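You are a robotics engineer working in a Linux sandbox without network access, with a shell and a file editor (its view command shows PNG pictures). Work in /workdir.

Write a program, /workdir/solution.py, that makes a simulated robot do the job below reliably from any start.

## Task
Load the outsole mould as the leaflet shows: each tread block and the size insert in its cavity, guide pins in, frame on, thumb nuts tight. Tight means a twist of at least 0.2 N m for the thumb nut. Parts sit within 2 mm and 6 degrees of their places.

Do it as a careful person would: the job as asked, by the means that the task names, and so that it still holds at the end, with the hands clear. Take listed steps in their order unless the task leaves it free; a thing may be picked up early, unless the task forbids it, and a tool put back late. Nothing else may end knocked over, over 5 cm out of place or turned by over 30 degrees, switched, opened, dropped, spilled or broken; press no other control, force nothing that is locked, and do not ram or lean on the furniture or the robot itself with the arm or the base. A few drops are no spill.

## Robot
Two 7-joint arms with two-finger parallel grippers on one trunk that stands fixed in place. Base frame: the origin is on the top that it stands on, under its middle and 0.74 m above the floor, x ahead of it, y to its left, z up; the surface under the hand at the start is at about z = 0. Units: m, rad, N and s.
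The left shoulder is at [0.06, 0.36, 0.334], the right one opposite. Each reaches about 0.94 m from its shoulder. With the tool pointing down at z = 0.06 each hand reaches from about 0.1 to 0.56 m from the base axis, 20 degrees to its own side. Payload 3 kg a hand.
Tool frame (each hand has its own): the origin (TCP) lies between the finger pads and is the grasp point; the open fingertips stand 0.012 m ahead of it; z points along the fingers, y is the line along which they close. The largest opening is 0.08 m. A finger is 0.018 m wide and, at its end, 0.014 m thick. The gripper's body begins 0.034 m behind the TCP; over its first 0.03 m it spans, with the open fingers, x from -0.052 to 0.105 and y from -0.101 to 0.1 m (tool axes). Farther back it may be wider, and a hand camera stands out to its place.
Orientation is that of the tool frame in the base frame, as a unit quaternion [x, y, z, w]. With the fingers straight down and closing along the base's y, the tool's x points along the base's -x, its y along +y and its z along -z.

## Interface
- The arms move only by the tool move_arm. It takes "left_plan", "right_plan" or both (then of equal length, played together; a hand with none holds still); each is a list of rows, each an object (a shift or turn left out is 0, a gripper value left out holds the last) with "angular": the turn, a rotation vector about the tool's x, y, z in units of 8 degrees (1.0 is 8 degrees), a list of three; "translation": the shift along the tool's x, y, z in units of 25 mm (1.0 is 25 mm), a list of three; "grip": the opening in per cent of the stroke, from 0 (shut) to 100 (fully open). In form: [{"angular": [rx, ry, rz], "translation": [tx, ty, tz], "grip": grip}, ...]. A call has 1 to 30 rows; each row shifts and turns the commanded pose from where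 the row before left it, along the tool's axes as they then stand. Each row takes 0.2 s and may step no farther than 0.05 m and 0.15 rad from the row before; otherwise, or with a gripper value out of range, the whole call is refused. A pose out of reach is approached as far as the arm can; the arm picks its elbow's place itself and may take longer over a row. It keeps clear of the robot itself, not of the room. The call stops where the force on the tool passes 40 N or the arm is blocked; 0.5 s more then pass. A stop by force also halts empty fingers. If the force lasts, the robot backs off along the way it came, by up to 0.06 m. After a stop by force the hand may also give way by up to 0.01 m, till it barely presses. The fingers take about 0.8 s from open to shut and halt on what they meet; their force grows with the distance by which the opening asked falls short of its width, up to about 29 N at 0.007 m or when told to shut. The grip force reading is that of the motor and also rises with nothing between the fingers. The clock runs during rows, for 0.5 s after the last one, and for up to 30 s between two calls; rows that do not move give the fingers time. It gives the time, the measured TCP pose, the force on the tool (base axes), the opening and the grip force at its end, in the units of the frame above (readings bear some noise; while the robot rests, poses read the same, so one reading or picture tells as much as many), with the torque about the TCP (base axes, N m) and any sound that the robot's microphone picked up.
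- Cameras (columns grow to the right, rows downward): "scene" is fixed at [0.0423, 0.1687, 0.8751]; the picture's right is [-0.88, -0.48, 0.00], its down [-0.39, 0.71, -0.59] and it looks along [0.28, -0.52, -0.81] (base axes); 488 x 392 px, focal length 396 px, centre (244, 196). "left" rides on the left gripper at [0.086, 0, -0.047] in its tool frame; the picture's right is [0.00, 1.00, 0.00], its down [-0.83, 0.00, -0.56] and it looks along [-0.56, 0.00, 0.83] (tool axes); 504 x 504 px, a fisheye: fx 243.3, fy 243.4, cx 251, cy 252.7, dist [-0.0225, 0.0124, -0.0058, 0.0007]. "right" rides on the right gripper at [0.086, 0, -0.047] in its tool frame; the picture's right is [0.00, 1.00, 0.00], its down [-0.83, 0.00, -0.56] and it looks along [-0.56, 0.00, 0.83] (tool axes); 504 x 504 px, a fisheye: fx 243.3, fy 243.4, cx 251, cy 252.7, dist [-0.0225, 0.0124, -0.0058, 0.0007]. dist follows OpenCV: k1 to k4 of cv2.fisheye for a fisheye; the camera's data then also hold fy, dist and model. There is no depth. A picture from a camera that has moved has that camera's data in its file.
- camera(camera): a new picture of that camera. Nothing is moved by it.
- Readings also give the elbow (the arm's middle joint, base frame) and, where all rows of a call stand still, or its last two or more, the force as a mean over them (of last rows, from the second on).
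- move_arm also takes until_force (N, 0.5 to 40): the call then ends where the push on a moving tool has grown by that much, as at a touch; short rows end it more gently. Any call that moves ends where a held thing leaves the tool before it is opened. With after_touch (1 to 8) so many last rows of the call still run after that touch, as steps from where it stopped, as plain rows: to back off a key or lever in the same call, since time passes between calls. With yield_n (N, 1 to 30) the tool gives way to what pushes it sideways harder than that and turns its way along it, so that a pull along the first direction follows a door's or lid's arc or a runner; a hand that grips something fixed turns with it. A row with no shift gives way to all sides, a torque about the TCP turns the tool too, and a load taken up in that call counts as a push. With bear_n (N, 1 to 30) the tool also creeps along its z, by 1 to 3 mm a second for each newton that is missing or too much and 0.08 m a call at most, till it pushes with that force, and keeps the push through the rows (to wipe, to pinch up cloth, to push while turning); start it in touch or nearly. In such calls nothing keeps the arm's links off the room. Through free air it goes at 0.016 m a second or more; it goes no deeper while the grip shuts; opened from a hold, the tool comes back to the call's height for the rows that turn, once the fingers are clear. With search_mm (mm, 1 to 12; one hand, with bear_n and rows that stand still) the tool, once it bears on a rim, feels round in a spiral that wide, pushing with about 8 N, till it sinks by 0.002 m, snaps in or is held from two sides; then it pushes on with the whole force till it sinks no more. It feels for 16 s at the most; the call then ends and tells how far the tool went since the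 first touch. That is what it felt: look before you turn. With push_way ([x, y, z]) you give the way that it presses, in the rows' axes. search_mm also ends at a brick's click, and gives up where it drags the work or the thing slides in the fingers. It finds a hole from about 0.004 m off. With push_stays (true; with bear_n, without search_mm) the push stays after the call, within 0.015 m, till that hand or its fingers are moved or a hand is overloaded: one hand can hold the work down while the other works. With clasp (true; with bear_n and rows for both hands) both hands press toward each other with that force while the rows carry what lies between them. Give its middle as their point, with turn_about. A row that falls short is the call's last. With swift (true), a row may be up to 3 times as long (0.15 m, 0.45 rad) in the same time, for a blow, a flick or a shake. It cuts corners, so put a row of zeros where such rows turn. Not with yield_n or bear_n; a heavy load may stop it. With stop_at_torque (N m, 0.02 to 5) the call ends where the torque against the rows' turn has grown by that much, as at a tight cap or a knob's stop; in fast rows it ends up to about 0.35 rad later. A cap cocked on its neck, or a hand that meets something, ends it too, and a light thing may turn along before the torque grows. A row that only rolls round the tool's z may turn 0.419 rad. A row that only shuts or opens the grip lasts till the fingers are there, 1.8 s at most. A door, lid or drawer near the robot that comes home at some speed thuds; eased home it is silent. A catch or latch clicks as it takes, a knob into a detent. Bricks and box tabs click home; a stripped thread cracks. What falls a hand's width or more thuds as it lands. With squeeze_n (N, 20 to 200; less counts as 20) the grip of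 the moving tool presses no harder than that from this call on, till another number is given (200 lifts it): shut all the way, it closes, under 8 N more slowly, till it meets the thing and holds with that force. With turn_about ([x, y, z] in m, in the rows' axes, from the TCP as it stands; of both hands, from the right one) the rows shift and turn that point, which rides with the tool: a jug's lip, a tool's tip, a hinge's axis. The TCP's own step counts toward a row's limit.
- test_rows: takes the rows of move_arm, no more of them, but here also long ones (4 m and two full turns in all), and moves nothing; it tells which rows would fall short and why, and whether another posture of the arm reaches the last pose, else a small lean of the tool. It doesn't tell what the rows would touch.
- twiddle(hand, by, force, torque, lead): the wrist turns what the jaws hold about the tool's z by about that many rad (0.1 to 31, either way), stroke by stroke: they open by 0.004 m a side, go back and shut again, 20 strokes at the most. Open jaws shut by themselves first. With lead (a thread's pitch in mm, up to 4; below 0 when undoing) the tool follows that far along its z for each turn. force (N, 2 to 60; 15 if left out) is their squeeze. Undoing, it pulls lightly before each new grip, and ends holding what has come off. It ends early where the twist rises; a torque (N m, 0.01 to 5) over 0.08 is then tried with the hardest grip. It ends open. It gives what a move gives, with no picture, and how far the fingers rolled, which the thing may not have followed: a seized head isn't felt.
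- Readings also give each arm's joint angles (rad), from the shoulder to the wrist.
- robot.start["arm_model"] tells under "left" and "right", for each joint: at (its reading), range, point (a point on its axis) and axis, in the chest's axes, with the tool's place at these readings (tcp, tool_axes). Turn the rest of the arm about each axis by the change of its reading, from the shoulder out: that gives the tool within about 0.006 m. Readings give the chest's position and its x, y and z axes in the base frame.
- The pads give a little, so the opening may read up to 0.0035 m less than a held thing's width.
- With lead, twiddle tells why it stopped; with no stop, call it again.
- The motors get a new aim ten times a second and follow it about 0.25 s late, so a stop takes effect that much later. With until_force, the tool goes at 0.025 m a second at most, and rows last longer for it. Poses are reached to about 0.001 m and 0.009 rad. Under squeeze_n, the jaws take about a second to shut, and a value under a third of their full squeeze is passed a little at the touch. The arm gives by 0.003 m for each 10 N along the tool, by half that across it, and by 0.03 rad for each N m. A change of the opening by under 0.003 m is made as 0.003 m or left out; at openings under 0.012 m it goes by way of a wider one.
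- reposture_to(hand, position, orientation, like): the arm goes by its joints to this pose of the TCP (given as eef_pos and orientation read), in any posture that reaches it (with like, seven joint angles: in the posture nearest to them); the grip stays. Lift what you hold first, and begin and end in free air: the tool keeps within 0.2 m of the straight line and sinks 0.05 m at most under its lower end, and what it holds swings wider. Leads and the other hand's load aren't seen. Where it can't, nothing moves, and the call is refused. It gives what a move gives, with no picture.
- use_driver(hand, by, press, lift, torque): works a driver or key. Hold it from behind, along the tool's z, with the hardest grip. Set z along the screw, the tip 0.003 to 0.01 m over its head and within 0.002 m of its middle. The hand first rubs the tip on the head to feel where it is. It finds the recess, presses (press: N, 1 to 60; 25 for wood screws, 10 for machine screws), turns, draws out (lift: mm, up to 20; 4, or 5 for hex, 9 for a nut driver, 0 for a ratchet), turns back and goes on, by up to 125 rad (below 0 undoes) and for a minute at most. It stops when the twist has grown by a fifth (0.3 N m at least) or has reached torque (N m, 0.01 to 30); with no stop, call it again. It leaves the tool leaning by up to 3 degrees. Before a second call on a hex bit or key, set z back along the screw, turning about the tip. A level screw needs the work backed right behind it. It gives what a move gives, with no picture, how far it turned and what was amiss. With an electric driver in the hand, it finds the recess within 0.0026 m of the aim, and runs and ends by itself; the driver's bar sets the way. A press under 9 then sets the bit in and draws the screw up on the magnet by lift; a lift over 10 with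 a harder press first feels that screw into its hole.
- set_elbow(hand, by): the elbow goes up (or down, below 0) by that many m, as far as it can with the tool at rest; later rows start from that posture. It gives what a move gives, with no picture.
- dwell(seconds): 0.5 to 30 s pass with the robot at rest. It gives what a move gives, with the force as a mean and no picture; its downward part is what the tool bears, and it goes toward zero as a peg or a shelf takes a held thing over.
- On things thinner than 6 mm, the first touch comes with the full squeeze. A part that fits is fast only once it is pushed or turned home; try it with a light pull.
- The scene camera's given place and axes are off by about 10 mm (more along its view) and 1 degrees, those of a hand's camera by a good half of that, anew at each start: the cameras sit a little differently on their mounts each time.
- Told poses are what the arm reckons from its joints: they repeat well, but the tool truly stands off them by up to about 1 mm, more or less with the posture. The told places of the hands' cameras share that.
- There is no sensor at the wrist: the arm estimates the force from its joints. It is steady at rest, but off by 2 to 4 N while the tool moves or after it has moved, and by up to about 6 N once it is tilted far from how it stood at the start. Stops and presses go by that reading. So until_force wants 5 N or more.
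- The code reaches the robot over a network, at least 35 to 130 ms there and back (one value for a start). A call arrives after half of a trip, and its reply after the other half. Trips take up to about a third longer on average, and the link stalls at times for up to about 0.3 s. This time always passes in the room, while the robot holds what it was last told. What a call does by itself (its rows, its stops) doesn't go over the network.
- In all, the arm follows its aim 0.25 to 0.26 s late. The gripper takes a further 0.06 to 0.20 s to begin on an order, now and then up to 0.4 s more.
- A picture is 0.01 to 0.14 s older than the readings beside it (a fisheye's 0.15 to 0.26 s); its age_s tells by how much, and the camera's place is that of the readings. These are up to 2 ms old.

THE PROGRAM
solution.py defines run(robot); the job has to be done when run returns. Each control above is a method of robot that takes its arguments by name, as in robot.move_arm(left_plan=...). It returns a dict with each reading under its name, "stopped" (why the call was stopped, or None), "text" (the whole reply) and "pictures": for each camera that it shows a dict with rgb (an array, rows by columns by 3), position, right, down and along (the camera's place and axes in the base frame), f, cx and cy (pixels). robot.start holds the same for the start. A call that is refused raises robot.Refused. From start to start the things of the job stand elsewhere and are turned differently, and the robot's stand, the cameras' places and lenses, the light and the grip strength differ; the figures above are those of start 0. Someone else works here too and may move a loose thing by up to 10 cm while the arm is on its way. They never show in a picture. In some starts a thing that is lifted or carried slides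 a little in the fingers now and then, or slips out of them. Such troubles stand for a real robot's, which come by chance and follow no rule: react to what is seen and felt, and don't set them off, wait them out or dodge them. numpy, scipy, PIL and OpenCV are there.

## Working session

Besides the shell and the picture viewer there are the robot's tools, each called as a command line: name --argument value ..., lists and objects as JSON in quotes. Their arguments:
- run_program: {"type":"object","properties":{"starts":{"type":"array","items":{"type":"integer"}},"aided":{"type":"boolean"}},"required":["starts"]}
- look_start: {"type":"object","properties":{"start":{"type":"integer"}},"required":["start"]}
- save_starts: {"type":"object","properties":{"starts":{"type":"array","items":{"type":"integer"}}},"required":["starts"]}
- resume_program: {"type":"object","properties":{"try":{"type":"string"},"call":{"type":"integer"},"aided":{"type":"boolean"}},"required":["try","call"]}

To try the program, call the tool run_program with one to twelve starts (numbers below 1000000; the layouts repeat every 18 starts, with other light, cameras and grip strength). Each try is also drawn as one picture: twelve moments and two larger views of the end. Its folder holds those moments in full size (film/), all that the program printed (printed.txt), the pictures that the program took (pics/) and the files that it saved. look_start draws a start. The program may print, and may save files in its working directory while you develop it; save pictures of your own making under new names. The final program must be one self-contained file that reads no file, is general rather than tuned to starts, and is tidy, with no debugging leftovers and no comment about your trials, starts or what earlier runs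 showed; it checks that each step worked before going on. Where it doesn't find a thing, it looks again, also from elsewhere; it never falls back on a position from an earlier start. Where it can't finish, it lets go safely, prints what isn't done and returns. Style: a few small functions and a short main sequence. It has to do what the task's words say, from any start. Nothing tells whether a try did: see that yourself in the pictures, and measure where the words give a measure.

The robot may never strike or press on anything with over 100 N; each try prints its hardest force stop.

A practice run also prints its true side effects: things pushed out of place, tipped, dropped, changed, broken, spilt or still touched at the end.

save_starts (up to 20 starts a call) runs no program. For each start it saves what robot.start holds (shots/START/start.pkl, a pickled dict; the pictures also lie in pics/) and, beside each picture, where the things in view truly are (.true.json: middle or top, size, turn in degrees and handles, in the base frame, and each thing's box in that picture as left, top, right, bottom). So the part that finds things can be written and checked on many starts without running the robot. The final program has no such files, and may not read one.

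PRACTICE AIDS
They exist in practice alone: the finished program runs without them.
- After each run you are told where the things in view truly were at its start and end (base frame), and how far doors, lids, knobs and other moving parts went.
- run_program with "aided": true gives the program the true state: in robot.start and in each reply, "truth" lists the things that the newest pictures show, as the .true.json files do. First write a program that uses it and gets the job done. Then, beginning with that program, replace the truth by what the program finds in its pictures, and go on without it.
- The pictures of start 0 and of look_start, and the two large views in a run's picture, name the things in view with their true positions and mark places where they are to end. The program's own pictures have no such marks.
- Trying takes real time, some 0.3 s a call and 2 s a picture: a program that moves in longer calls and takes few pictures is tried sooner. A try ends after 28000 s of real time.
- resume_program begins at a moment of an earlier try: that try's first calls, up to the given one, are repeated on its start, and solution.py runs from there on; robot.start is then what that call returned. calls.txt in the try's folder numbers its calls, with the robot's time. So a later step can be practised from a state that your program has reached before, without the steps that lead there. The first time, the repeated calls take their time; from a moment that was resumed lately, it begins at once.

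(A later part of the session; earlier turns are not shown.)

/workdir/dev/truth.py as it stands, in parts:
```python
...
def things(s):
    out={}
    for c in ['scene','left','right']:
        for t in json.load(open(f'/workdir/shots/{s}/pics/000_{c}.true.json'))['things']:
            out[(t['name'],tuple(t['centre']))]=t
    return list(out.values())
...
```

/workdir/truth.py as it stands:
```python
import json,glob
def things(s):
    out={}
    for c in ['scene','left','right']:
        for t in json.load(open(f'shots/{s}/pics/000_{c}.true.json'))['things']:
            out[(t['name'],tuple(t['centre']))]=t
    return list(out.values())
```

```bash
cd /workdir && cat src/d_arms.py src/e_cell.py
```

```text
# ---------------------------------------------------------------- arms

def beads(a, b, radius, count):
    return [np.append(p, radius) for p in np.linspace(a, b, count)]


HAND_BALLS = np.array(
    beads([-0.01, -0.091, -0.045], [-0.01, 0.091, -0.045], 0.011, 13)
    + beads([0.01, -0.091, -0.045], [0.01, 0.091, -0.045], 0.011, 13)
    + beads([0, -0.08, -0.065], [0, 0.08, -0.065], 0.023, 7) + beads([0, -0.08, -0.092], [0, 0.08, -0.092], 0.023, 7)
    + [[-0.041, y, z, 0.013] for y in (-0.009, 0.009) for z in (-0.055, -0.078)]
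    + [[0.092, 0, -0.06, 0.024], [0.055, 0, -0.085, 0.012], [0, 0, -0.125, 0.045], [0, 0, -0.16, 0.046]])


def finger_balls(gap):
    tips = [[x, s * (gap / 2 + y), z, 0.004] for s in (-1, 1) for x in (-0.005, 0.005) for y in (0.004, 0.01)
            for z in (0.008, 0)]
    return np.array(tips + [[0, s * (gap / 2 + 0.014), -0.02, 0.012] for s in (-1, 1)])


def hand_balls(T, gap):
    balls = np.vstack([finger_balls(gap), HAND_BALLS])
    return np.column_stack([apply(T, balls[:, :3]), balls[:, 3]])


def hand_screen(gap):
    """The hand's body and fingers as they block its camera's sight."""
    fingers = [layers(oblong(21, width, (0, s * (gap / MM / 2 + width / 2 - 0.5))), low, high) for s in (-1, 1)
               for width, low, high in ((17, -12, 13), (30, -40, -6))]
    return Solid(fingers + [layers(oblong(50, 210), -120, -31)], spacing=1000)


def solve_turn(axis, v, a, value, branch):
    """The turn of v about an axis that makes its product with a equal a value, and whether there is one."""
    along = dot(v, axis) * dot(a, axis)
    cos, sin = dot(a, v) - along, dot(a, np.cross(axis, v))
    ratio = (value - along) / np.hypot(cos, sin)
    return np.arctan2(sin, cos) + branch * np.arccos(ratio.clip(-1, 1)), abs(ratio) <= 1


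def angle_about(axis, v, w):
    return np.arctan2(dot(axis, np.cross(v, w)), dot(v, w) - dot(v, axis) * dot(w, axis))


class Chain:
    """An arm's kinematics and its bulk as balls."""

    def __init__(self, model, chest):
        self.at = np.array(model["at"])
        self.low, self.high = np.array(model["range"]).T
        self.point = apply(chest, np.array(model["point"]))
        self.axis = unit(np.array(model["axis"]) @ chest[:3, :3].T)
        self.tool = chest @ pose(Rotation.from_matrix(np.transpose(model["tool_axes"])).as_matrix(), model["tcp"])
        self.foot = self.point[0] * [1, 1, 0]
        self.side = np.sign(self.foot[1])
        links = self.link_balls()
        self.balls = np.vstack(links)
        self.link = np.concatenate([[i] * len(balls) for i, balls in enumerate(links)])

    def link_balls(self):
        foot, (shoulder, bend, elbow, wrist) = self.foot, self.point[[1, 2, 3, 5]]
        a2, a4, a6 = -self.side * self.axis[[1, 3, 5]]
        upper, fore = unit(bend - shoulder), self.axis[4] * np.sign(self.axis[4] @ (wrist - elbow))
        neck, top = apply(self.tool, np.array([[0, 0, -0.207], [0, 0, -0.247]]))
        return [[[*foot + 0.03 * Z, 0.078], [*foot + 0.09 * Z, 0.066], [*foot + 0.03 * Z - 0.08 * X, 0.085]],
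                beads(foot + 0.15 * Z, foot + 0.21 * Z, 0.058, 2)
                + beads(shoulder - 0.04 * a2 - 0.06 * Z, shoulder - 0.072 * a2, 0.058, 2),
                beads(shoulder + 0.072 * a2, shoulder + 0.04 * a2 + 0.06 * upper, 0.058, 2)
                + beads(shoulder, shoulder + 0.19 * upper, 0.058, 4),
                beads(shoulder + 0.25 * upper, elbow + 0.055 * a4, 0.058, 2),
                beads(elbow - 0.055 * a4, wrist - 0.31 * fore, 0.058, 2),
                beads(wrist - 0.26 * fore, wrist - 0.21 * fore, 0.056, 2) + [[*wrist + 0.07 * a6, 0.055]]
                + beads(wrist - 0.15 * fore + 0.05 * a6, wrist - 0.06 * fore + 0.08 * a6, 0.04, 3),
                beads(wrist, neck, 0.05, 3) + [[*top, 0.045]],
                np.column_stack([apply(self.tool, HAND_BALLS[:, :3]), HAND_BALLS[:, 3]])]

    def joint(self, i, by):
        R = spin(self.axis[i], by)
        return pose(R, self.point[i] - R @ self.point[i])

    def frames(self, q):
        q = np.atleast_2d(q)
        T = [np.tile(np.eye(4), (len(q), 1, 1))]
        for i in range(7):
            T.append(T[-1] @ self.joint(i, q[:, i] - self.at[i]))
        return np.stack(T, 1)

    def forward(self, q):
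        return self.frames(q)[:, 7] @ self.tool

    def centres(self, q):
        T = self.frames(q)[:, self.link]
        return rotated(T[..., :3, :3], self.balls[:, :3]) + T[..., :3, 3]

    def postures(self, T, count=110):
        """Joint angles that put the tool at T, one for each setting of the last joint and each branch."""
        last, wrist_branch, shoulder_branch = (g.ravel() for g in np.meshgrid(
            np.linspace(self.low[6], self.high[6], count), [-1, 1], [-1, 1]))
        a, (shoulder, elbow, wrist) = self.axis, self.point[[1, 3, 5]]
        d = np.zeros((7, len(last)))
        d[6] = last - self.at[6]
        G = T @ inv(self.tool) @ self.joint(6, -d[6])
        R, upper, fore = G[:, :3, :3], shoulder - elbow, wrist - elbow
        v = rotated(R.transpose(0, 2, 1), shoulder - R @ wrist - G[:, :3, 3])
        d[3], spans = solve_turn(a[3], fore, upper, (upper @ upper + fore @ fore - dot(v, v)) / 2, -1)
        w = spin(a[3], -d[3]) @ upper - fore
        d[5], bends = solve_turn(a[5], v, a[4], w @ a[4], wrist_branch)
        d[4] = angle_about(a[4], rotated(spin(a[5], d[5]), v), w)
        R = R @ (spin(a[3], d[3]) @ spin(a[4], d[4]) @ spin(a[5], d[5])).transpose(0, 2, 1)
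        d[1], _ = solve_turn(a[1], a[2], a[0], R @ a[2] @ a[0], shoulder_branch)
        d[0] = angle_about(a[0], spin(a[1], d[1]) @ a[2], R @ a[2])
        d[2] = angle_about(a[2], a[1], (spin(a[0], d[0]) @ spin(a[1], d[1])).transpose(0, 2, 1) @ R @ a[1])
        q = self.low + (d.T + self.at - self.low) % (2 * np.pi)
        return q[spans & bends & (self.spare(q) > 0.03) & (q[:, 3] > 0.6)]

    def spare(self, q):
        return np.minimum(q - self.low, self.high - q).min(-1)

    def strain(self, q):
        """How awkward postures are."""
        return 0.15 * (q[:, 2] ** 2 + q[:, 4] ** 2) + 0.03 / self.spare(q) + 0.1 / (q[:, 3] - 0.5)


def ball_gap(centres, radii, others, other_radii):
    squares = dot(centres, centres)[:, :, None] + dot(others, others)[:, None] - 2 * centres @ others.transpose(0, 2, 1)
    return (np.sqrt(abs(squares)) - radii[:, None] - other_radii).min((1, 2))


def box_gap(centres, radii, boxes):
    """The least distance of each set of balls from the boxes (pose, half sizes)."""
    back, half = inv(np.array([T for T, _ in boxes])), np.array([h for _, h in boxes])
    x, y, z = (abs(centres @ back[:, i, :3].T + back[:, i, 3]) - half[:, i] for i in range(3))
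    outside = np.sqrt(np.maximum(x, 0) ** 2 + np.maximum(y, 0) ** 2 + np.maximum(z, 0) ** 2)
    return (np.where(outside > 0, outside, np.maximum(np.maximum(x, y), z)) - radii[:, None]).min((1, 2))


def rows_between(start, end, step=0.04, least=1):
    """Rows that take the tool straight from one pose to another."""
    six = as_six(inv(start) @ end)
    count = int(np.ceil(max(np.linalg.norm(six[:3]) / step, np.linalg.norm(six[3:]) / 0.12, least)))
    return [{"angular": (six[3:] / count / np.radians(8)).tolist(),
             "translation": (six[:3] / count @ spin(six[3:], i / count) / 0.025).tolist()} for i in range(count)]


class Arm:
    """One arm with its gripper and camera."""

    def __init__(self, cell, name):
        start = cell.robot.start
        self.cell, self.name = cell, name
        self.chain = Chain(start["arm_model"][name], pose(np.transpose(start["chest axes"]), start["chest position"]))
        self.aim = self.tool
        self.mount = np.eye(4)
        self.lens = inv(self.chain.tool) @ View(start["pictures"][name]).told
        self.load = np.zeros((0, 4))
        q = self.chain.postures(pose(p=self.chain.foot) @ turn(Z, self.chain.side * 35) @ shift(0.36, 0, 0.36) @ DOWN)
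        self.rest = q[self.chain.strain(q).argmin()]

    def reading(self, key):
        return np.array(self.cell.readings[f"{self.name}_{key}"])

    @property
    def tool(self):
        return pose(Rotation.from_quat(self.reading("orientation")).as_matrix(), self.reading("eef_pos"))

    @property
    def joints(self):
        return self.reading("joint angles")

    @property
    def gap(self):
        return float(self.reading("finger_gap"))

    @property
    def other(self):
        return next(arm for arm in self.cell.arms if arm is not self)

    def look(self):
        picture = self.cell.robot.camera(camera=self.name)["pictures"][self.name]
        view = View(picture, self.mount)
        view.tool = view.told @ inv(self.lens)
        view.screens = hand_screen(self.gap).placed(view.tool)
        return view

    def move(self, *targets, step=0.04, rest=0, gap=None, **options):
        """Go straight through the poses; tells whether something stopped the tool."""
        rows = [row for a, b in zip((self.aim, *targets), targets) for row in rows_between(a, b, step)] + [{}] * rest
        if gap is not None:
            rows[0]["grip"] = 100 * gap / STROKE
        self.aim = targets[-1]
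        for i in range(0, len(rows), 30):
            if self.cell.call("move_arm", **{f"{self.name}_plan": rows[i:i + 30]}, **options)["stopped"]:
                self.aim = self.tool
                return True
        return False

    def grip(self, gap, **options):
        self.cell.call("move_arm", **{f"{self.name}_plan": [{"grip": 100 * gap / STROKE}]}, **options)
        return self.gap

    def body_gap(self, q, beside):
        """How far postures keep from the robot's own body and from the other arm in the posture `beside`."""
        chain, twin = self.chain, self.other.chain
        centres, radii = chain.centres(q), chain.balls[:, 3]
        near, far, big = chain.link <= 2, chain.link >= 5, radii > 0.02
        own = ball_gap(centres[:, far], radii[far], centres[:, near], radii[near])
        both = ball_gap(centres[:, big], radii[big], twin.centres(beside)[:, big], radii[big])
        mast = box_gap(centres[:, ~near], radii[~near] + 0.015 * (chain.link[~near] < 7), MAST)
        return np.minimum(np.minimum(own, both - 0.005) - BODY_MARGIN, mast - MAST_MARGIN)

    def room_gap(self, q, boxes):
        outer = self.chain.link >= 3
        return box_gap(self.chain.centres(q)[:, outer], self.chain.balls[outer, 3], boxes)

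    def posture_for(self, poses):
        """The cost and the joint angles at the first pose of the best way to reach the poses in turn."""
        boxes, first, cost = self.cell.boxes(), None, 0
        for T in poses:
            q = self.chain.postures(T)
            if not len(q):
                return np.inf, None
            gap = np.minimum(self.body_gap(q, self.other.rest), self.room_gap(q, boxes) - 0.003)
            here = np.where(gap > 0, self.chain.strain(q) + 0.004 / (gap.clip(0) + 0.002), np.inf)
            if first is None:
                first, now = q, q
            else:
                jump = abs(now[:, None] - q).max(-1)
                nearest = jump.argmin(1)
                here, now = np.where(jump.min(1) < 0.6, here[nearest] + jump.min(1), np.inf), q[nearest]
            cost = cost + here
            if not np.isfinite(cost).any():
                return np.inf, None
        best = np.argmin(cost + 0.03 * abs(first - self.joints).sum(1))
        return cost[best] / len(poses), first[best]

    def leeway(self, q, boxes):
        """For each posture the gaps to the robot, from the arm to the room, and from fingers and load to the room."""
        small, T = np.vstack([finger_balls(self.gap), self.load]), self.chain.forward(q)
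        centres = rotated(T[:, None, :3, :3], small[:, :3]) + T[:, None, :3, 3]
        return np.column_stack([self.body_gap(q, self.other.joints), self.room_gap(q, boxes),
                                box_gap(centres, small[:, 3], boxes)])

    def passable(self, a, b, boxes):
        q = np.linspace(a, b, int(abs(b - a).max() / 0.04) + 3)
        tcp = self.chain.forward(q)[:, :3, 3]
        stray = np.linalg.norm(tcp - np.linspace(tcp[0], tcp[-1], len(q)), axis=1).max()
        if stray > 0.17 or tcp[:, 2].min() < min(tcp[0, 2], tcp[-1, 2]) - 0.035:
            return False
        gaps = self.leeway(q, boxes)
        share = np.linspace(0, 1, len(q))[:, None]
        run = 0.04 * abs(b - a).max()
        wanted = np.minimum(np.minimum(gaps[0] + run * share, gaps[-1] + run * (1 - share)) - 0.003, [0.0, 0.025, 0.012])
        return bool((gaps >= wanted).all())

    def route(self, goal, spread):
        """Postures to pass through on the way to a goal posture, or None."""
        start, boxes = self.joints, self.cell.boxes() + [CLUTTER]
        if spread < 0.5 and self.passable(start, goal, boxes):
            return [goal]
        rng, nodes = self.cell.rng, [self.rest]
        for share, rise in itertools.product((0, 0.3, 0.5, 0.7, 1), (0.07, 0.14, 0.24)):
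            between = start + share * (goal - start)
            q = self.chain.postures(shift(z=rise) @ self.chain.forward(between)[0])
            nodes += list(q[np.argsort(abs(q - between).sum(1))[:1]])
        nodes = np.array(nodes)
        nodes = np.vstack([nodes, nodes[rng.integers(len(nodes), size=120)] + rng.normal(0, spread, (120, 7))])
        nodes = nodes[(self.chain.spare(nodes) > 0.06) & (self.leeway(nodes, boxes) > [0.01, 0.035, 0.025]).all(1)]
        nodes = np.vstack([start, goal, nodes])
        length = np.linalg.norm((nodes[:, None] - nodes) * [1, 1, 0.8, 0.8, 0.5, 0.5, 0.3], axis=-1) + 0.6
        length[0, 1] = np.inf
        checked = set()
        while len(checked) < 400:
            before = dijkstra(length, indices=0, return_predecessors=True)[1]
            if before[1] < 0:
                break
            way = [1]
            while way[0]:
                way.insert(0, before[way[0]])
            for i, j in zip(way, way[1:]):
                if (i, j) not in checked and not self.passable(nodes[i], nodes[j], boxes):
                    length[i, j] = np.inf
                checked.add((i, j))
            if np.isfinite(length[way[:-1], way[1:]]).all():
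                return list(nodes[way[1:]])
        return None

    def travel(self, goal):
        """Go by the joints to a posture, clear of everything known."""
        for spread in (0.3, 0.4, 0.6, 0.8):
            if abs(self.joints - goal).max() < 0.02:
                return
            way = self.route(goal, spread)
            if way and all(self.swing(q) for q in way):
                return
        raise Trouble(f"the {self.name} arm finds no way")

    def swing(self, q):
        T = self.chain.forward(q)[0]
        try:
            reply = self.cell.call("reposture_to", hand=self.name, position=T[:3, 3].tolist(), like=q.tolist(),
                                   orientation=Rotation.from_matrix(T[:3, :3]).as_quat().tolist())
        except self.cell.robot.Refused:
            return False
        arrived = not reply["stopped"] and apart(self.tool, T)[0] < 0.004
        self.aim = T if arrived else self.tool
        return arrived


# ---------------------------------------------------------------- the workplace as the robot knows it

class Cell:
    """The robot, its latest readings and where things were last seen."""

    def __init__(self, robot):
        self.robot, self.readings = robot, dict(robot.start)
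        self.rng = np.random.default_rng(0)
        self.arms = [Arm(self, name) for name in ("left", "right")]
        self.active = self.arms[1]
        self.feet = np.vstack([arm.chain.balls[arm.chain.link == 0] for arm in self.arms])
        self.mould = self.leaflet = None
        self.fillings = [cavity_part(name, colour, outline) for name, (_, colour, outline) in CAVITIES.items()]
        self.pins = [guide_pin(f"{end} guide pin", hole) for end, hole in zip(("heel", "toe"), PIN_HOLES)]
        self.frame = Part("frame", "blue", FRAME, (0, 0, 20), PLATE, 0, FRAME_BULK)
        self.nuts = [thumb_nut(f"{side} thumb nut", stud) for side, stud in zip(("far", "near"), STUDS)]
        self.parts = self.fillings + self.pins + [self.frame] + self.nuts

    def call(self, control, **arguments):
        reply = getattr(self.robot, control)(**arguments)
        self.readings.update(reply)
        return reply

    def boxes(self):
        """What the arms have to keep clear of."""
        if self.mould is None:
            return [(shift(z=-0.3), (2, 2, 0.5)), (shift(1.0, 0, 0), (0.42, 2, 0.27))]
        leaflet, half = (self.mould @ shift(y=0.352), 0.27) if self.leaflet is None else (self.leaflet, 0.214)
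        board = leaflet @ shift(y=-0.099) @ turn(X, -28) @ shift(0, 0.065, 0.15), (half, 0.065, 0.155)
        return [TABLE, board] + [(self.mould @ T, half) for T, half in NEIGHBOURS.boxes]

    def pieces(self, but=None):
        """The low things on the table as convex pieces, leaving out one part or solid."""
        things = [(MOULD, self.mould), (FITTINGS, self.mould)] + [(p.bulk, p.pose) for p in self.parts if p is not but]
        return [piece for solid, T in things if T is not None and solid is not but for piece in solid.placed(T)]

    def clearance(self, T, gap, part):
        """How far a hand at T with that gap between its fingers keeps from everything but the part."""
        balls = hand_balls(T, gap)
        centres, radii = balls[None, :, :3], balls[:, 3]
        room = min(box_gap(centres, radii, self.boxes() + MAST)[0] - 2 * MM,
                   ball_gap(centres, radii, self.feet[None, :, :3], self.feet[:, 3])[0] - BODY_MARGIN + 2 * MM)
        return min(room, piece_gaps(self.pieces(part), balls).min()) if room > 0 else room

    def kin(self, colour):
        return [part for part in self.parts if part.colour == colour and not part.done]

    def use(self, arm):
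        """Make room for an arm by sending the other to its rest."""
        if abs(arm.other.joints - arm.other.rest).max() > 0.3:
            arm.other.travel(arm.other.rest)
        self.active = arm

    def peek(self, point, distance, arms=None, yaws=range(0, 360, 30), tilts=(19, 0, 35)):
        """Take a picture of a point from the handiest pose at that distance."""
        options = []
        for arm, yaw, tilt in itertools.product(arms or self.arms, yaws, tilts):
            T = turn(Z, yaw) @ turn(Y, tilt) @ DOWN
            sight = apply(turn(Y, -19), Z)
            T[:3, 3] = point - T[:3, :3] @ (arm.lens[:3, 3] + distance * sight)
            cost, q = arm.posture_for([T])
            if np.isfinite(cost) and arm.leeway(q, self.boxes())[0, 2] > 0.02:
                cost += 0.1 * abs(q - arm.joints).sum() + 0.01 * abs(tilt - tilts[0]) + (arm is not self.active)
                options.append((cost, arm, q))
        if not options:
            return None
        _, arm, q = min(options, key=lambda option: option[0])
        self.use(arm)
        arm.travel(q)
        return arm.look()


def spot_pattern(view, feature, drawing, yaws):
    """The pose on the mould's top level at which a drawing (outlines and their values) best fits a picture's feature."""
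    size = 3 * MM
    flat, seen, grid = rectify(view, shift(view.eye[0], view.eye[1], PLATE_TOP), (0.5, 0.5), size)
    tone = np.log(flat.clip(0) + 12) @ np.float32(feature)
    tone = cv2.GaussianBlur(np.where(seen, tone - np.median(tone[seen]), 0), (0, 0), 1)
    places = []
    for yaw in yaws:
        pattern = np.zeros((121, 121), np.float32)
        for outline, value in drawing:
            corners = outline @ turn(Z, yaw)[:2, :2].T * MM / size + 60
            cv2.fillPoly(pattern, [np.round(corners * 16).astype(np.int32)], value, shift=4)
        plate = abs(pattern)
        match, mean, square = (cv2.matchTemplate(t, k / plate.sum(), cv2.TM_CCORR) for t, k in (
            (tone, pattern - plate * pattern.sum() / plate.sum()), (tone, plate), (tone ** 2, plate)))
        match /= np.sqrt((square - mean ** 2).clip(0) + 0.02)
        row, column = np.unravel_index(match.argmax(), match.shape)
        places.append((match.max(), shift(*grid[row + 60, column + 60, :2]) @ turn(Z, yaw)))
    return max(places, key=lambda place: place[0])[1]


def spot_mould(view, yaws):
    """The mould's pose in one picture, by the pattern of its dark cavities, and how well it fits."""
    T = spot_pattern(view, (1 / 3,) * 3, [(PLATE, 1)] + [(c[2], -1) for c in CAVITIES.values()], yaws)
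    sight = (view.eye - T[:3, 3]) / view.eye[2]
    fits = [fit(MOULD, shift(*sight * rise) @ T, [view], (8, 8, 8, 1, 1, 2), (5, 4, 3, 2, 1.5))
            for rise in np.array([0, -5, 5, -10, 10, -15, 15]) * MM]
    return max(fits, key=lambda f: f[1])


def spot_frame(view):
    """The frame's pose in one picture, by its blue rails, and how well it fits."""
    T = spot_pattern(view, (-1, 0, 1), [(oblong(330, 160), -1), (PLATE, 1), (OPENING, -1)], range(0, 360, 3))
    return fit(FRAME, shift(z=12 * MM) @ T, [view], (5, 5, 1, 0.3, 0.3, 2), (5, 4, 3, 2, 1.5))


def level(T, z=0.0):
    return shift(T[0, 3], T[1, 3], z) @ turn(Z, heading(T))


def find_mould(cell):
    for arm in cell.arms:
        arm.move(shift(-0.06, 0, max(0.36 - arm.aim[2, 3], 0)) @ arm.aim)
    for y in (-0.2, 0.2, -0.45, 0.0, 0.45):
        view = cell.peek(np.array([0.28, y, 0]), 0.4)
        T, share = spot_mould(view, range(0, 360, 4)) if view else (None, 0)
        if share > 0.5:
            cell.mould = level(T)
            return
    raise Trouble("the mould is not to be seen")


def calibrate(cell, arm):
    """Work out how the arm's camera truly sits, from pictures of the mould taken from several sides."""
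    corners = raised(oblong(0.2, 0.1), PLATE_TOP)
    seen, x = [], np.zeros(9)

    def mould(x):
        return cell.mould @ nudge([x[6], x[7], 0, 0, 0, x[8]])

    def misses(x):
        return np.concatenate([(apply(told @ nudge(x[:6]), local) - apply(mould(x), corners)).ravel()
                               for told, local in seen] + [0.03 * x])

    for yaw, distance, along in ((0, 0.24, -0.08), (90, 0.19, 0.12), (180, 0.19, -0.08), (-90, 0.19, 0.12)):
        points = (apply(cell.mould, np.array([-u * arm.chain.side, 0, PLATE_TOP])) for u in (along, 0.0, 0.1))
        view = next(filter(None, (cell.peek(p, distance, [arm], (yaw, yaw - 30, yaw + 30)) for p in points)), None)
        T, share = spot_mould(view, heading(cell.mould) + np.array([-2, 0, 2])) if view else (None, 0)
        print('   view', yaw, round(share, 2))  #DBG
        if share > 0.5:
            seen.append((view.told, apply(inv(view.pose) @ T, corners)))
            x = least_squares(misses, x, x_scale=0.01).x
            arm.mount = nudge(x[:6])
    if len(seen) < 2:
        raise Trouble(f"the {arm.name} camera does not see the mould")
    print(arm.name, len(seen), 'mount', (x * 1000).round(1), 'rms', (misses(x).std() * 1000).round(2))  #DBG
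    cell.mould = mould(x)
    print('mould', cell.mould[:2, 3] * 1000, heading(cell.mould))  #DBG
```

```bash
cd /workdir && cat src/f_search.py src/g_handling.py src/z_main.py; cat dev/harness.py
```

```text
# ---------------------------------------------------------------- finding the parts

def sightings(cell, views):
    """Patches that may be loose parts, each as the nearest view shows it: colour, point, view."""
    found, kept = [], []
    for view in views:
        found += [(*patch, view) for patch in patches(view, np.append(view.eye[:2], 10 * MM), 0.85 * view.eye[2])]
    fixed = LEAFLET.placed(cell.leaflet) + NEIGHBOURS.placed(cell.mould) + FITTINGS.placed(cell.mould)[2:4]
    for colour, point, view in sorted(found, key=lambda f: np.linalg.norm(f[1] - f[2].eye)):
        u, v, _ = apply(inv(cell.mould), point)
        hiding = fixed + (MOULD.placed(cell.mould) if colour in ("grey", "black") else [])
        if (abs(u) < 0.5 and -0.28 < v and box_gap(point[None, None], np.zeros(1), MAST)[0] > 0
                and (np.linalg.norm(cell.feet[:, :3] - point, axis=1) > cell.feet[:, 3] + 0.01).all()
                and not crosses(hiding, point[None], view.eye)[0]
                and all(colour != other[0] or np.linalg.norm(point - other[1]) > 0.015 for other in kept)):
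            kept.append((colour, point, view))
    return kept


def explained(cell, colour, point, view):
    """Whether the line of sight through a point meets a known part of that colour."""
    return any(np.linalg.norm(np.cross(unit(point - view.eye), part.middle - point)) < 0.016
               for part in cell.parts if part.colour == colour and part.pose is not None)


def assign(cell, part, T):
    """Note a part's pose; what was thought to lie there is somewhere else."""
    lowest = part.solid.lowest(T)
    part.pose = shift(z=-lowest) @ T if lowest < 2.5 * MM else T
    for other in cell.kin(part.colour):
        if other is not part and other.pose is not None and np.linalg.norm(other.middle - part.middle) < 0.014:
            other.pose = None


def notice(cell, views):
    """Note the blocks that stand plainly in the views; gives the other patches, likeliest first."""
    tried = []
    for colour, point, view in sightings(cell, views):
        if cell.kin(colour) and not explained(cell, colour, point, view):
            tried.append((*recognise(cell.kin(colour), point, view)[0], (colour, point, view)))
    noted, puzzles = set(), []
    for share, T, part, sighting in sorted(tried, key=lambda t: -t[0]):
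        if share > 0.7 and not part.round and part not in noted:
            assign(cell, part, T)
            noted.add(part)
            print(f'   noticed {part.name} {share:.2f}', (apply(inv(cell.mould), part.middle) * 1000).round())  #DBG
        else:
            puzzles.append(sighting)
    return puzzles


def examine(cell, colour, point, view):
    """Look closely at a patch from several sides and note the part that it is."""
    if crosses(MOULD.placed(cell.mould), point[None], view.eye)[0]:
        point = point + (view.eye - point) * 0.018 / (view.eye[2] - point[2])
    views, points = [], []
    for _ in range(3):
        yaws = [yaw for yaw in range(0, 360, 20) if all(abs((yaw - heading(v.tool) + 360) % 360 - 180) < 105 for v in views)]
        view = cell.peek(point, 0.16, None, yaws, (0, 12))
        near = view and sorted((p for c, p in patches(view, point, 0.03) if c == colour), key=lambda p: np.linalg.norm(p - point))
        if not near:
            break
        views.append(view)
        points.append(near[0])
        point = meeting_point(views, points)
    if len(views) < 2:
        return
    views = [view.behind(cell.pieces(), point, 0.03) for view in views]
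    share, T, part = puzzle_out([part for part in cell.kin(colour) if part.pose is None][:5], point, views)[0]
    print(f'   examined {part.name} {share:.2f} slant {slant(T):.0f}', (apply(inv(cell.mould) @ T, part.solid.centre) * 1000).round(1), len(views))  #DBG
    if share > 0.5:
        assign(cell, part, T)


def clear_up(cell, puzzles, wanted):
    for colour, point, view in puzzles:
        if any(part.colour == colour and part.pose is None for part in wanted) and not explained(cell, colour, point, view):
            examine(cell, colour, point, view)


def survey(cell):
    """Find everything on the table."""
    views = [view for view in (cell.peek(apply(cell.mould, np.array([u, v, 0])), 0.28) for u, v in LOOKOUTS) if view]
    cell.leaflet = max((fit(LEAFLET, cell.mould @ shift(u, 0.352), views, (8, 8, 0, 0, 0, 2), (6, 4, 2.5, 1.5))
                        for u in np.arange(-0.1, 0.101, 0.01)), key=lambda f: f[1])[0]
    T, share = max((spot_frame(view) for view in views[2:4]), key=lambda f: f[1])
    print('frame', round(share, 2), as_six(inv(cell.mould) @ T) * 1000, 'leaflet', as_six(inv(cell.mould) @ cell.leaflet) * 1000)  #DBG
    cell.frame.pose = T
    for pin, stand in zip(cell.pins, PIN_STANDS):
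        pin.pose = cell.mould @ shift(*np.multiply(stand, MM))
    return views


# ---------------------------------------------------------------- planning how to hold and move a part

LIFT, SPREAD = 0.025, 0.01
TILTS = (0, 15, -12, 30, -22, 48)


class Hold(NamedTuple):
    """A way to grip a part: the tool's pose in the part's frame, the width gripped and how poor a way it is."""
    tool: np.ndarray
    width: float
    cost: float


def hand_pose(point, yaw, tilt):
    """The tool at a point, fingers down but for a tilt about the closing line (camera up when above 0)."""
    return shift(*point) @ turn(Z, yaw) @ DOWN @ turn(Y, tilt)


def upright(T):
    return slant(T) < 16


def hold_on(part, yaw, tilt, lean=0, aside=0):
    """A grip from the top; the fingers may lean along their closing line (degrees) or stand aside (mm)."""
    section = part.handle @ turn(Z, yaw)[:2, :2]
    middle, (length, width) = (section.min(0) + section.max(0)) / 2, np.ptp(section, axis=0)
    T = turn(Z, yaw) @ shift(*middle + [aside * MM, 0]) @ turn(X, lean) @ hand_pose((0, 0, 0), 0, tilt) @ shift(z=-7 * MM)
    dip = 5 * MM * np.cos(np.radians(tilt)) + 9 * MM * np.sin(np.radians(abs(tilt))) + 0.012 * np.sin(np.radians(abs(lean)))
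    cost = 0.3 * (width > length + MM) + 0.6 * (yaw % 90 > 0) + abs(tilt) / 25 + abs(lean) / 10 + abs(aside) / 6
    return Hold(shift(z=part.floor + dip) @ T, width, cost)


def holds(part, rough=False):
    """The ways to grip a part from its top, best first; rough ones only serve to move it elsewhere."""
    yaws = range(0, 360, 360 if part.round else 15 if rough else 90)
    skews = itertools.product((0, 15, -15), (0, 7, -7)) if rough and not part.round else [(0, 0)]
    return sorted((hold_on(part, yaw, tilt, *skew) for skew, yaw, tilt in itertools.product(skews, yaws, TILTS)),
                  key=lambda hold: hold.cost)


def alike(part, T):
    """The poses that are as good as T."""
    return [T @ turn(Z, yaw) for yaw in range(0, 360, 20 if part.round and upright(T) else 360)]


class Reach(NamedTuple):
    """A way to a part: its cost, the part's pose, and the tool's pose and the posture where the approach begins."""
    cost: float = np.inf
    at: np.ndarray = None
    hover: np.ndarray = None
    posture: np.ndarray = None


def cheapest(*ways):
    return min(ways, key=lambda way: way[0])


def reach(cell, arm, part, hold, poses):
    """The best way for an arm to hold a part at one of the poses."""
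    best = Reach()
    for at in poses:
        T = at @ hold.tool
        room = cell.clearance(T, hold.width + SPREAD, part)
        if room < 0.5 * MM or not np.isfinite(arm.posture_for([T])[0]):
            continue
        near = shift(z=LIFT) @ T
        outward = unit(min((T[:3, 3] * [1, 1, 0] - foot for foot in (0, arm.chain.foot, arm.other.chain.foot)), key=np.linalg.norm))
        for extra, hover in ((0, near @ shift(z=-0.05)), (0.3, shift(*0.045 * outward + 0.02 * Z) @ near)):
            cost, q = arm.posture_for([hover, near, T])
            best = cheapest(best, Reach(cost + extra + 0.6 * MM / room, at, hover, q))
            if cost < 1:
                break
    return best


def finishes(cell, part):
    """The arms and holds that can set a part in its place, cheapest first: cost, arm, hold, reach."""
    ways = []
    for hold, arm in itertools.product(holds(part), cell.arms):
        if hold.cost < min([way[0] for way in ways], default=np.inf) + 1:
            end = reach(cell, arm, part, hold, alike(part, cell.mould @ part.place))
            ways.append((hold.cost + end.cost, arm, hold, end))
    return sorted((way for way in ways if np.isfinite(way[0])), key=lambda way: way[0])


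def direct_plan(cell, part, start, ways, limit):
    """The best plan under a cost limit that takes a part from a pose to its place: cost, arm, hold, both reaches."""
    best = (limit,)
    for cost, arm, hold, end in ways:
        if cost + 0.4 < best[0]:
            begin = reach(cell, arm, part, hold, alike(part, start))
            best = cheapest(best, (cost + begin.cost + 0.2 * (arm is not cell.active), arm, hold, begin, end))
    return best[1:]


def pickups(cell, part):
    """The arms and holds that can lift a part from where it lies, cheapest first: cost, arm, hold, reach."""
    ways = []
    for hold, arm in itertools.product(holds(part, True) if upright(part.pose) else odd_holds(part), cell.arms):
        if hold.cost < min([way[0] for way in ways], default=np.inf) + 0.6:
            begin = reach(cell, arm, part, hold, alike(part, part.pose))
            ways.append((hold.cost + begin.cost, arm, hold, begin))
    return sorted((way for way in ways if np.isfinite(way[0])), key=lambda way: way[0])


def odd_holds(part):
    """The ways to grip a nut that is not upright; the cheap ones let it be turned far toward upright."""
    axis, found = part.pose[:3, 2], []
    lean = np.degrees(np.arctan2(axis[1], axis[0]))
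    for yaw, tilt, back in itertools.product(range(0, 360, 30 if axis[2] < -0.96 else 180), TILTS, (0, 3, 6)):
        T = hand_pose(apply(part.pose, 12.5 * MM * Z), lean + yaw, tilt) @ shift(z=-back * MM)
        hold = Hold(inv(part.pose) @ T, 27 * MM, 0)
        gain = slant(part.pose) - slant(set_down(part, hold))
        found.append(hold._replace(cost=back / 10 + 3 * (1 - gain / min(slant(part.pose), 75))))
    return sorted(found, key=lambda hold: hold.cost)


def set_down(part, hold):
    """The most upright pose in which a held part can be set on the table at the origin."""
    poses = [hand_pose((0, 0, 0), 0, tilt) @ inv(hold.tool) for tilt in range(-22, 55, 1)]
    T = min(poses, key=slant)
    hand = (hand_balls(T @ hold.tool, hold.width) @ [0, 0, 1, -1]).min()
    return shift(*-apply(T, part.solid.centre) * [1, 1, 0] - min(part.solid.lowest(T), hand - 3.5 * MM) * Z) @ T


def free_spots(cell, part):
    """Places on the table with room round them, those on the part's way to the mould first."""
    spots = apply(cell.mould, np.array([(u, v, 0.01) for u in np.arange(-0.36, 0.37, 0.03) for v in np.arange(-0.15, 0.2, 0.03)]))
    pieces = cell.pieces(part) + NEIGHBOURS.placed(cell.mould) + (FRAME.placed(cell.frame.pose) if cell.frame.pose is not None else [])
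    room = np.array([piece_gaps(pieces, np.append(spot, 0)[None]).min() for spot in spots])
    goal = apply(cell.mould, part.place[:3, 3])
    way = np.linalg.norm(spots - part.middle, axis=1) + np.linalg.norm(spots - goal, axis=1) - 4 * room.clip(0, 0.08)
    return [spots[i] * [1, 1, 0] for i in np.argsort(way) if room[i] > 0.045]


def relay_plan(cell, part, ways):
    """A plan that moves a part to a free spot from which it can go on: arm, hold, both reaches."""
    spots = free_spots(cell, part)
    for slack in (1.2, 2.5):
        for _, arm, hold, begin in pickups(cell, part)[:4]:
            lying = set_down(part, hold)
            for spot, yaw in itertools.product(spots[:40], range(0, 360, 45)):
                end = reach(cell, arm, part, hold, [shift(*spot) @ turn(Z, yaw) @ lying])
                if end.cost < slack + 0.5 and (not ways or direct_plan(cell, part, end.at, ways, ways[0][0] + slack + 0.2)):
                    return arm, hold, begin, end
    return ()


def run(robot):
    cell = Cell(robot)
    find_mould(cell)
    views = []
    for arm in cell.arms[::-1]:
        calibrate(cell, arm)
    for u, v in LOOKOUTS:
        views.append(cell.peek(apply(cell.mould, np.array([u, v, 0])), 0.28))
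    import pickle
    pickle.dump(dict(views=views, mould=cell.mould, mounts=[a.mount for a in cell.arms]), open('survey.pkl', 'wb'))
import pickle,time,shutil,traceback,sys
import numpy as np
class Rec:
    def __init__(s,robot):
        s._r=robot; s.start=robot.start; s.Refused=robot.Refused; s._f=open('calls.pkl','wb'); pickle.dump(robot.start,s._f); s.n=0; s.real=0; s.truth=robot.start.get('truth'); s.clock=0
    def __getattr__(s,name):
        def f(**kw):
            t=time.time(); s.n+=1
            try: o=getattr(s._r,name)(**kw)
            except s.Refused as e:
                pickle.dump((name,kw,str(e)),s._f); print('   REFUSED',s.n,name,e); raise
            finally: s.real+=time.time()-t
            pickle.dump((name,kw,dict(o)),s._f); s._f.flush()
            if 'truth' in o: s.truth=o['truth']
            s.clock=o.get('clock',s.clock)
            return o
        return f
def run(robot):
    shutil.copy('/workdir/dev/main.py','main_used.py')
    import main
    np.set_printoptions(precision=2,suppress=True,linewidth=200)
    r=Rec(robot); t=time.time(); main.REC=r
    out=sys.stdout; sys.stdout=open('log.txt','w',buffering=1)
    try: main.run(r)
    except Exception: traceback.print_exc(file=sys.stdout)
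    finally:
        sys.stdout.close(); sys.stdout=out
        print(''.join(open('log.txt').readlines()[-2:])[-300:],'real %.0f s, in calls %.0f s'%(time.time()-t,r.real))
class Refused(Exception): pass
class Done(BaseException): pass
def load(d):
    f=open(d+'/calls.pkl','rb'); start=pickle.load(f); calls=[]
    while True:
        try: calls.append(pickle.load(f))
        except Exception: return start,calls
class Replay:
    Refused=Refused
    def __init__(s,d,upto=10**9): s.start,s.calls=load(d); s.n=0; s.upto=upto; s.truth=s.start.get('truth'); s.clock=0
    def __getattr__(s,name):
        def f(**kw):
            if s.n>=min(len(s.calls),s.upto): raise Done()
            nm,k,o=s.calls[s.n]; s.n+=1
            if nm!=name: print('replay diverged at',s.n,nm,name); raise Done()
            if isinstance(o,str): raise Refused(o)
            s.truth=o.get('truth',s.truth); s.clock=o.get('clock',s.clock); return o
        return f
```

View /workdir/start0/pics/000_scene.png

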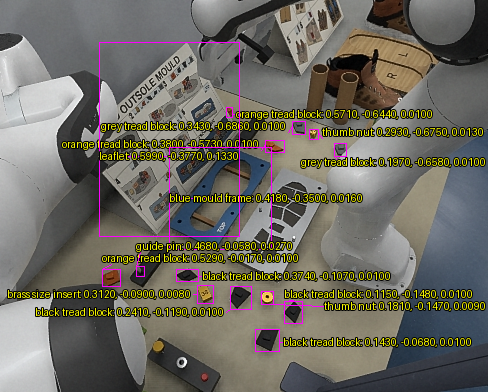

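```bash
cd /workdir && ls dev runs | head -120; cat dev/truth.py dev/lay.py dev/cam.py dev/ba.py dev/fake.py; python -c "
import sys; sys.path.insert(0,'dev')
from truth import things
for t in things(3): print(t)
" | cut -c1-260
```

```text
dev:
__pycache__
ba.py
basic.py
cam.py
fake.py
fitm.py
harness.py
kin.py
lay.py
m_measure.py
m_oracle.py
m_side.py
m_survey.py
main.py
mould0.pkl
mould1.pkl
mould2.pkl
plot.py
runs
sv.py
t1.py
t10.py
t11.py
t12.py
t13.py
t14.py
t15.py
t16.py
t17.py
t18.py
t19.py
t2.py
t20.py
t21.py
t22.py
t23.py
t3.py
t4.py
t5.py
t6.py
t7.py
t8.py
t9.py
things.pkl
truth.py

runs:
002_start3
003_start3
004_start3
005_start0
006_start3
007_start0
007_start3
008_start3
009_start0
009_start1
009_start11
009_start12
009_start14
009_start16
009_start17
009_start2
009_start4
009_start5
009_start6
009_start8
010_start3
011_start3
012_start3
012_start5
import json,glob
def things(s):
    out={}
    for c in ['scene','left','right']:
        for t in json.load(open(f'/workdir/shots/{s}/pics/000_{c}.true.json'))['things']:
            out[(t['name'],tuple(t['centre']))]=t
    return list(out.values())
Y0=[{0:-.35,1:-.35,2:-.35,11:-.35,14:-.35,17:-.35,12:-.3,10:-.25,15:-.2,4:-.15}.get(s,-.05) for s in range(18)]
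from sv import *
import fake,truth
SZ={(39,35,'o'):'far heel block',(41,34,'b'):'far breast block',(41,31,'b'):'near heel block',(39,35,'g'):'near breast block',(41,42,'o'):'far waist block',(41,47,'b'):'far ball block',(43,48,'b'):'near waist block',(37,50,'g'):'near ball block',(34,47,'g'):'far front block',(37,42,'b'):'near front block',(28,64,'o'):'toe block',(22,34,'b'):'size insert'}
def name_of(t): return SZ.get((round(t['size'][0]*1000),round(t['size'][1]*1000),t['name'][0]))
def layout(s):
    tr=truths(s) if s in STARTS else truth.things(s)
    cell=Cell(fake.Fake(s)); cell.mould=shift(.245,truth.Y0[s])@turn(Z,-90); cell.leaflet=cell.mould@shift({0:.027,2:-.021,5:.013}.get(s,0),.353)
    P={p.name:p for p in cell.parts}; nuts=iter(cell.nuts)
    for t in tr:
        p=P.get(name_of(t)) or (next(nuts) if t['name']=='thumb nut' else cell.frame if 'frame' in t['name'] else None)
        if p: p.pose=shift(*t['centre'])@turn(Z,t['yaw'])@turn(X,t['tilt'])@shift(*-p.solid.centre)
    for pin,st in zip(cell.pins,PIN_STANDS): pin.pose=cell.mould@shift(*np.multiply(st,MM))
    return cell
import numpy as np, cv2
def cam_R(P): 
    M=np.column_stack([P['right'],P['down'],P['along']]); u,_,vt=np.linalg.svd(M); return u@vt
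def project(P,X):
    c=(np.asarray(X)-P['position'])@cam_R(P)
    if 'dist' not in P:
        return np.stack([P['cx']+P['f']*c[...,0]/c[...,2],P['cy']+P['f']*c[...,1]/c[...,2]],-1)
    r=np.hypot(c[...,0],c[...,1])+1e-12; th=np.arctan2(r,c[...,2]); k=P['dist']; t2=th*th
    d=th*(1+t2*(k[0]+t2*(k[1]+t2*(k[2]+t2*k[3]))))/r
    return np.stack([P['cx']+P['f']*d*c[...,0],P['cy']+P['fy']*d*c[...,1]],-1)
def warp(P,o,u,v,w,h,res):
    j,i=np.meshgrid(np.arange(w),np.arange(h))
    X=np.asarray(o)+j[...,None]*res*np.asarray(u)+i[...,None]*res*np.asarray(v)
    m=project(P,X).astype(np.float32)
    return cv2.remap(P['rgb'],m[...,0],m[...,1],cv2.INTER_CUBIC)
def save(n,im): cv2.imwrite('/workdir/v/'+n+'.png',np.ascontiguousarray(im[...,::-1]) if im.ndim==3 else im)
def gridwarp(P,o,u,v,ur,vr,res,step=0.02,gain=1.0):
    """plane picture; u to the right, v up; labels in mm"""
    w=int((ur[1]-ur[0])/res); h=int((vr[1]-vr[0])/res); u=np.array(u,float); v=np.array(v,float)
    im=warp(P,np.array(o)+u*ur[0]+v*vr[1],u,-v,w,h,res)
    im=np.clip(255*(im/255.)**(1/gain),0,255).astype(np.uint8).copy(); ov=im.copy()
    for a in np.arange(np.ceil(ur[0]/step),ur[1]/step)*step:
        j=int(round((a-ur[0])/res)); cv2.line(ov,(j,0),(j,h),(255,0,255) if abs(a)<1e-9 else (0,255,255),1); cv2.putText(im,'%d'%round(a*1000),(j+2,12),0,0.4,(255,0,0),1); cv2.putText(ov,'%d'%round(a*1000),(j+2,12),0,0.4,(255,0,0),1)
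    for a in np.arange(np.ceil(vr[0]/step),vr[1]/step)*step:
        i=int(round((vr[1]-a)/res)); cv2.line(ov,(0,i),(w,i),(255,0,255) if abs(a)<1e-9 else (0,255,255),1); cv2.putText(im,'%d'%round(a*1000),(2,i-2),0,0.4,(255,0,0),1); cv2.putText(ov,'%d'%round(a*1000),(2,i-2),0,0.4,(255,0,0),1)
    return cv2.addWeighted(im,0.7,ov,0.3,0)
def tile(rows):
    rows=[np.hstack([np.pad(i,((0,max(k.shape[0] for k in r)-i.shape[0]),(0,4),(0,0))) for i in r]) for r in rows]
    w=max(r.shape[1] for r in rows); return np.vstack([np.pad(r,((0,4),(0,w-r.shape[1]),(0,0))) for r in rows])
import sys; sys.path.insert(0,'/workdir/dev')
import pickle, main, numpy as np, cv2
from main import *
from scipy.spatial import cKDTree
from cam import save, tile
np.set_printoptions(precision=2,suppress=True,linewidth=200)
def revive(v):
    v.rgb=v.rgb.astype(np.float32); v.light=(v.rgb/255)**main.GAMMA
    v.slope=np.stack(np.gradient(cv2.GaussianBlur(np.log(v.rgb+12),(0,0),1.0),axis=(1,0)),-1); return v
def overlay(v,items,centre=None,size=160,zoom=4,gain=0.7):
    c=v.project(centre) if centre is not None else np.array([252,252.])
    o=np.round(c-size/2).astype(int)
    im=cv2.warpAffine(np.clip(v.rgb,0,255).astype(np.uint8),np.array([[zoom,0,(-o[0]+.5)*zoom-.5],[0,zoom,(-o[1]+.5)*zoom-.5]],float),(int(size*zoom),int(size*zoom)),flags=cv2.INTER_CUBIC)
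    im=(255*(im/255.)**gain).astype(np.uint8)
    for k,(solid,T) in enumerate(items):
        for p in v.edges(solid,T)[1]:
            cv2.circle(im,tuple(np.round(((p-o+.5)*zoom-.5)*16).astype(int)),14,[(0,255,0),(255,0,255),(0,255,255)][k%3],-1,shift=4)
    return im
def adjust(build,x0,sig,views,reaches=(3,2,1.5,1.5),vs=(0.5,0.15),bias=True,minw=0,verbose=True):
    """build(x)->list per view of [(solid,T)] or a single list; x in mm/deg. per-view pose corrections; edge bias toward dark"""
    x0=np.array(x0,float); sig=np.array(sig,float)*np.ones(len(x0)); x=x0.copy(); N=len(views); E=np.zeros((N,6)); b=0.0
    base=[v.pose.copy() for v in views]; vsig=np.repeat([vs[0]*MM,np.radians(vs[1])],3); free=np.flatnonzero(sig)
    def world(x):
        items=build(x); return items
    for reach in reaches:
        items=world(x); pert=[world(x+1e-4*np.eye(len(x))[k]) for k in free]; rows=[]
        for i,v in enumerate(views):
            v.pose=base[i]@nudge(E[i])
            for j,(solid,T) in enumerate(items):
                if hasattr(v,'only') and j not in v.only: continue
                pts,pix,nrm,w=v.edges(solid,T)
                if not len(pts): continue
                idx=cKDTree(solid.points).query(pts)[1]; off,con=v.find_edges(pix,nrm,reach)
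                P=apply(T,pts); J=np.zeros((len(P),len(free)+6*N+1))
                for k,it in enumerate(pert):
                    s2,T2=it[j]
                    if len(s2.points)==len(solid.points): J[:,k]=dot(v.project(apply(T2,s2.points[idx]))-pix,nrm)/1e-4
                    else: raise SystemExit('count changed')
                keep=v.pose
                for k in range(6):
                    v.pose=keep@nudge(1e-6*np.eye(6)[k]); J[:,len(free)+6*i+k]=dot(v.project(P)-pix,nrm)/1e-6
                v.pose=keep
                ends=v.sample(v.light,pix[:,None]+(off[:,None,None]+np.array([-1,1])[:,None])*nrm[:,None]).sum(-1)
                sg=np.clip((ends[:,0]-ends[:,1])/(ends.sum(1)+0.05)*2,-1,1); J[:,-1]=sg
                w=w*(w>minw)*(con/FAINT-.5).clip(0,1)
                rows.append((J,off,w,np.full(len(w),i)))
        J,off,w,vi=(np.concatenate(a) for a in zip(*rows))
        cur=np.concatenate([(x-x0)[free],E.ravel(),[0]]); S=np.concatenate([sig[free],np.tile(vsig,N),[1 if bias else 1e-6]]); d=np.zeros(len(cur)); d[-1]=b
        for _ in range(6):
            r=J@d-off; W=w/(1+(r/(0.25*reach))**2)**2/0.3**2
            H=J.T@(J*W[:,None])+np.diag(S**-2.); d=np.linalg.solve(H,J.T@(W*off)-cur/S**2)
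        x[free]+=d[:len(free)]; E+=d[len(free):-1].reshape(N,6); b=d[-1]; r=J@d-off
    sd=np.zeros(len(x)); sd[free]=np.sqrt(np.diag(np.linalg.inv(H)))[:len(free)]
    for i,v in enumerate(views): v.pose=base[i]@nudge(E[i]); v.base=base[i]
    if verbose: print('bias',round(b,3),'rms',np.array([1.48*np.median(abs(r[(vi==i)&(w>.2)])) for i in range(N)]))
    return x,sd,E
import pickle,numpy as np,main
from scipy.spatial.transform import Rotation
class Fake:
    class Refused(Exception): pass
    def __init__(s,n): s.start=pickle.load(open(f'/workdir/shots/{n}/start.pkl','rb')); s.log=[]
    def reposture_to(s,hand,position,orientation,like):
        s.log.append((hand,np.round(like,2))); return {'stopped':None,hand+'_eef_pos':position,hand+'_orientation':orientation,hand+'_joint angles':like}
    def camera(s,camera): return s.start
    def move_arm(s,**k): return {'stopped':None}
{'name': 'orange tread block', 'centre': [0.223, -0.336, 0.01], 'size': [0.028, 0.064, 0.02], 'yaw': 74.0, 'tilt': 0, 'foot_top_z': [0.0, 0.02], 'box': [208, -18, 231, -5]}
{'name': 'black tread block', 'centre': [0.382, -0.385, 0.01], 'size': [0.037, 0.042, 0.02], 'yaw': -30.0, 'tilt': 0, 'foot_top_z': [0.0, 0.02], 'box': [169, 56, 201, 90]}
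{'name': 'grey tread block', 'centre': [0.038, -0.126, 0.01], 'size': [0.034, 0.047, 0.02], 'yaw': 64.0, 'tilt': 0, 'foot_top_z': [0.0, 0.02]}
{'name': 'grey tread block', 'centre': [0.583, -0.388, 0.01], 'size': [0.037, 0.05, 0.02], 'yaw': -84.0, 'tilt': 0, 'foot_top_z': [0.0, 0.02], 'box': [174, 182, 201, 214]}
{'name': 'black tread block', 'centre': [0.129, -0.128, 0.01], 'size': [0.041, 0.047, 0.02], 'yaw': -106.0, 'tilt': 0, 'foot_top_z': [0.0, 0.02]}
{'name': 'black tread block', 'centre': [0.383, 0.187, 0.01], 'size': [0.043, 0.048, 0.02], 'yaw': -22.0, 'tilt': 0, 'foot_top_z': [0.0, 0.02], 'box': [472, 110, 499, 151]}
{'name': 'orange tread block', 'centre': [0.531, 0.289, 0.01], 'size': [0.041, 0.042, 0.02], 'yaw': -13.0, 'tilt': 0, 'foot_top_z': [0.0, 0.02], 'box': [485, 190, 501, 211]}
{'name': 'grey tread block', 'centre': [0.134, -0.239, 0.01], 'size': [0.039, 0.035, 0.02], 'yaw': 31.0, 'tilt': 0, 'foot_top_z': [0.0, 0.02]}
{'name': 'black tread block', 'centre': [0.118, 0.063, 0.01], 'size': [0.041, 0.034, 0.02], 'yaw': -108.0, 'tilt': 0, 'foot_top_z': [0.0, 0.02]}
{'name': 'black tread block', 'centre': [0.294, 0.158, 0.01], 'size': [0.041, 0.031, 0.02], 'yaw': 159.0, 'tilt': 0, 'foot_top_z': [0.0, 0.02], 'box': [467, 69, 491, 100]}
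{'name': 'orange tread block', 'centre': [0.622, -0.305, 0.01], 'size': [0.039, 0.035, 0.02], 'yaw': -176.0, 'tilt': 0, 'foot_top_z': [0.0, 0.02], 'box': [230, 210, 251, 230]}
{'name': 'brass size insert', 'centre': [0.211, 0.184, 0.008], 'size': [0.022, 0.034, 0.016], 'yaw': 13.0, 'tilt': 0, 'foot_top_z': [0.0, 0.016]}
{'name': 'blue mould frame', 'centre': [0.413, -0.048, 0.016], 'size': [0.31, 0.14, 0.008], 'yaw': -91.0, 'tilt': 0, 'foot_top_z': [0.012, 0.02], 'box': [300, 43, 493, 181]}
{'name': 'guide pin', 'centre': [0.468, 0.242, 0.027], 'size': [0.01, 0.01, 0.045], 'yaw': 90.0, 'tilt': 0, 'foot_top_z': [0.004, 0.049], 'box': [493, 172, 506, 183]}
{'name': 'guide pin', 'centre': [0.468, -0.342, 0.027], 'size': [0.01, 0.01, 0.045], 'yaw': 90.0, 'tilt': 0, 'foot_top_z': [0.004, 0.049], 'box': [207, 122, 218, 132]}
{'name': 'thumb nut', 'centre': [0.157, 0.205, 0.009], 'size': [0.027, 0.027, 0.018], 'yaw': 169.0, 'tilt': 0, 'foot_top_z': [0.0, 0.018]}
```

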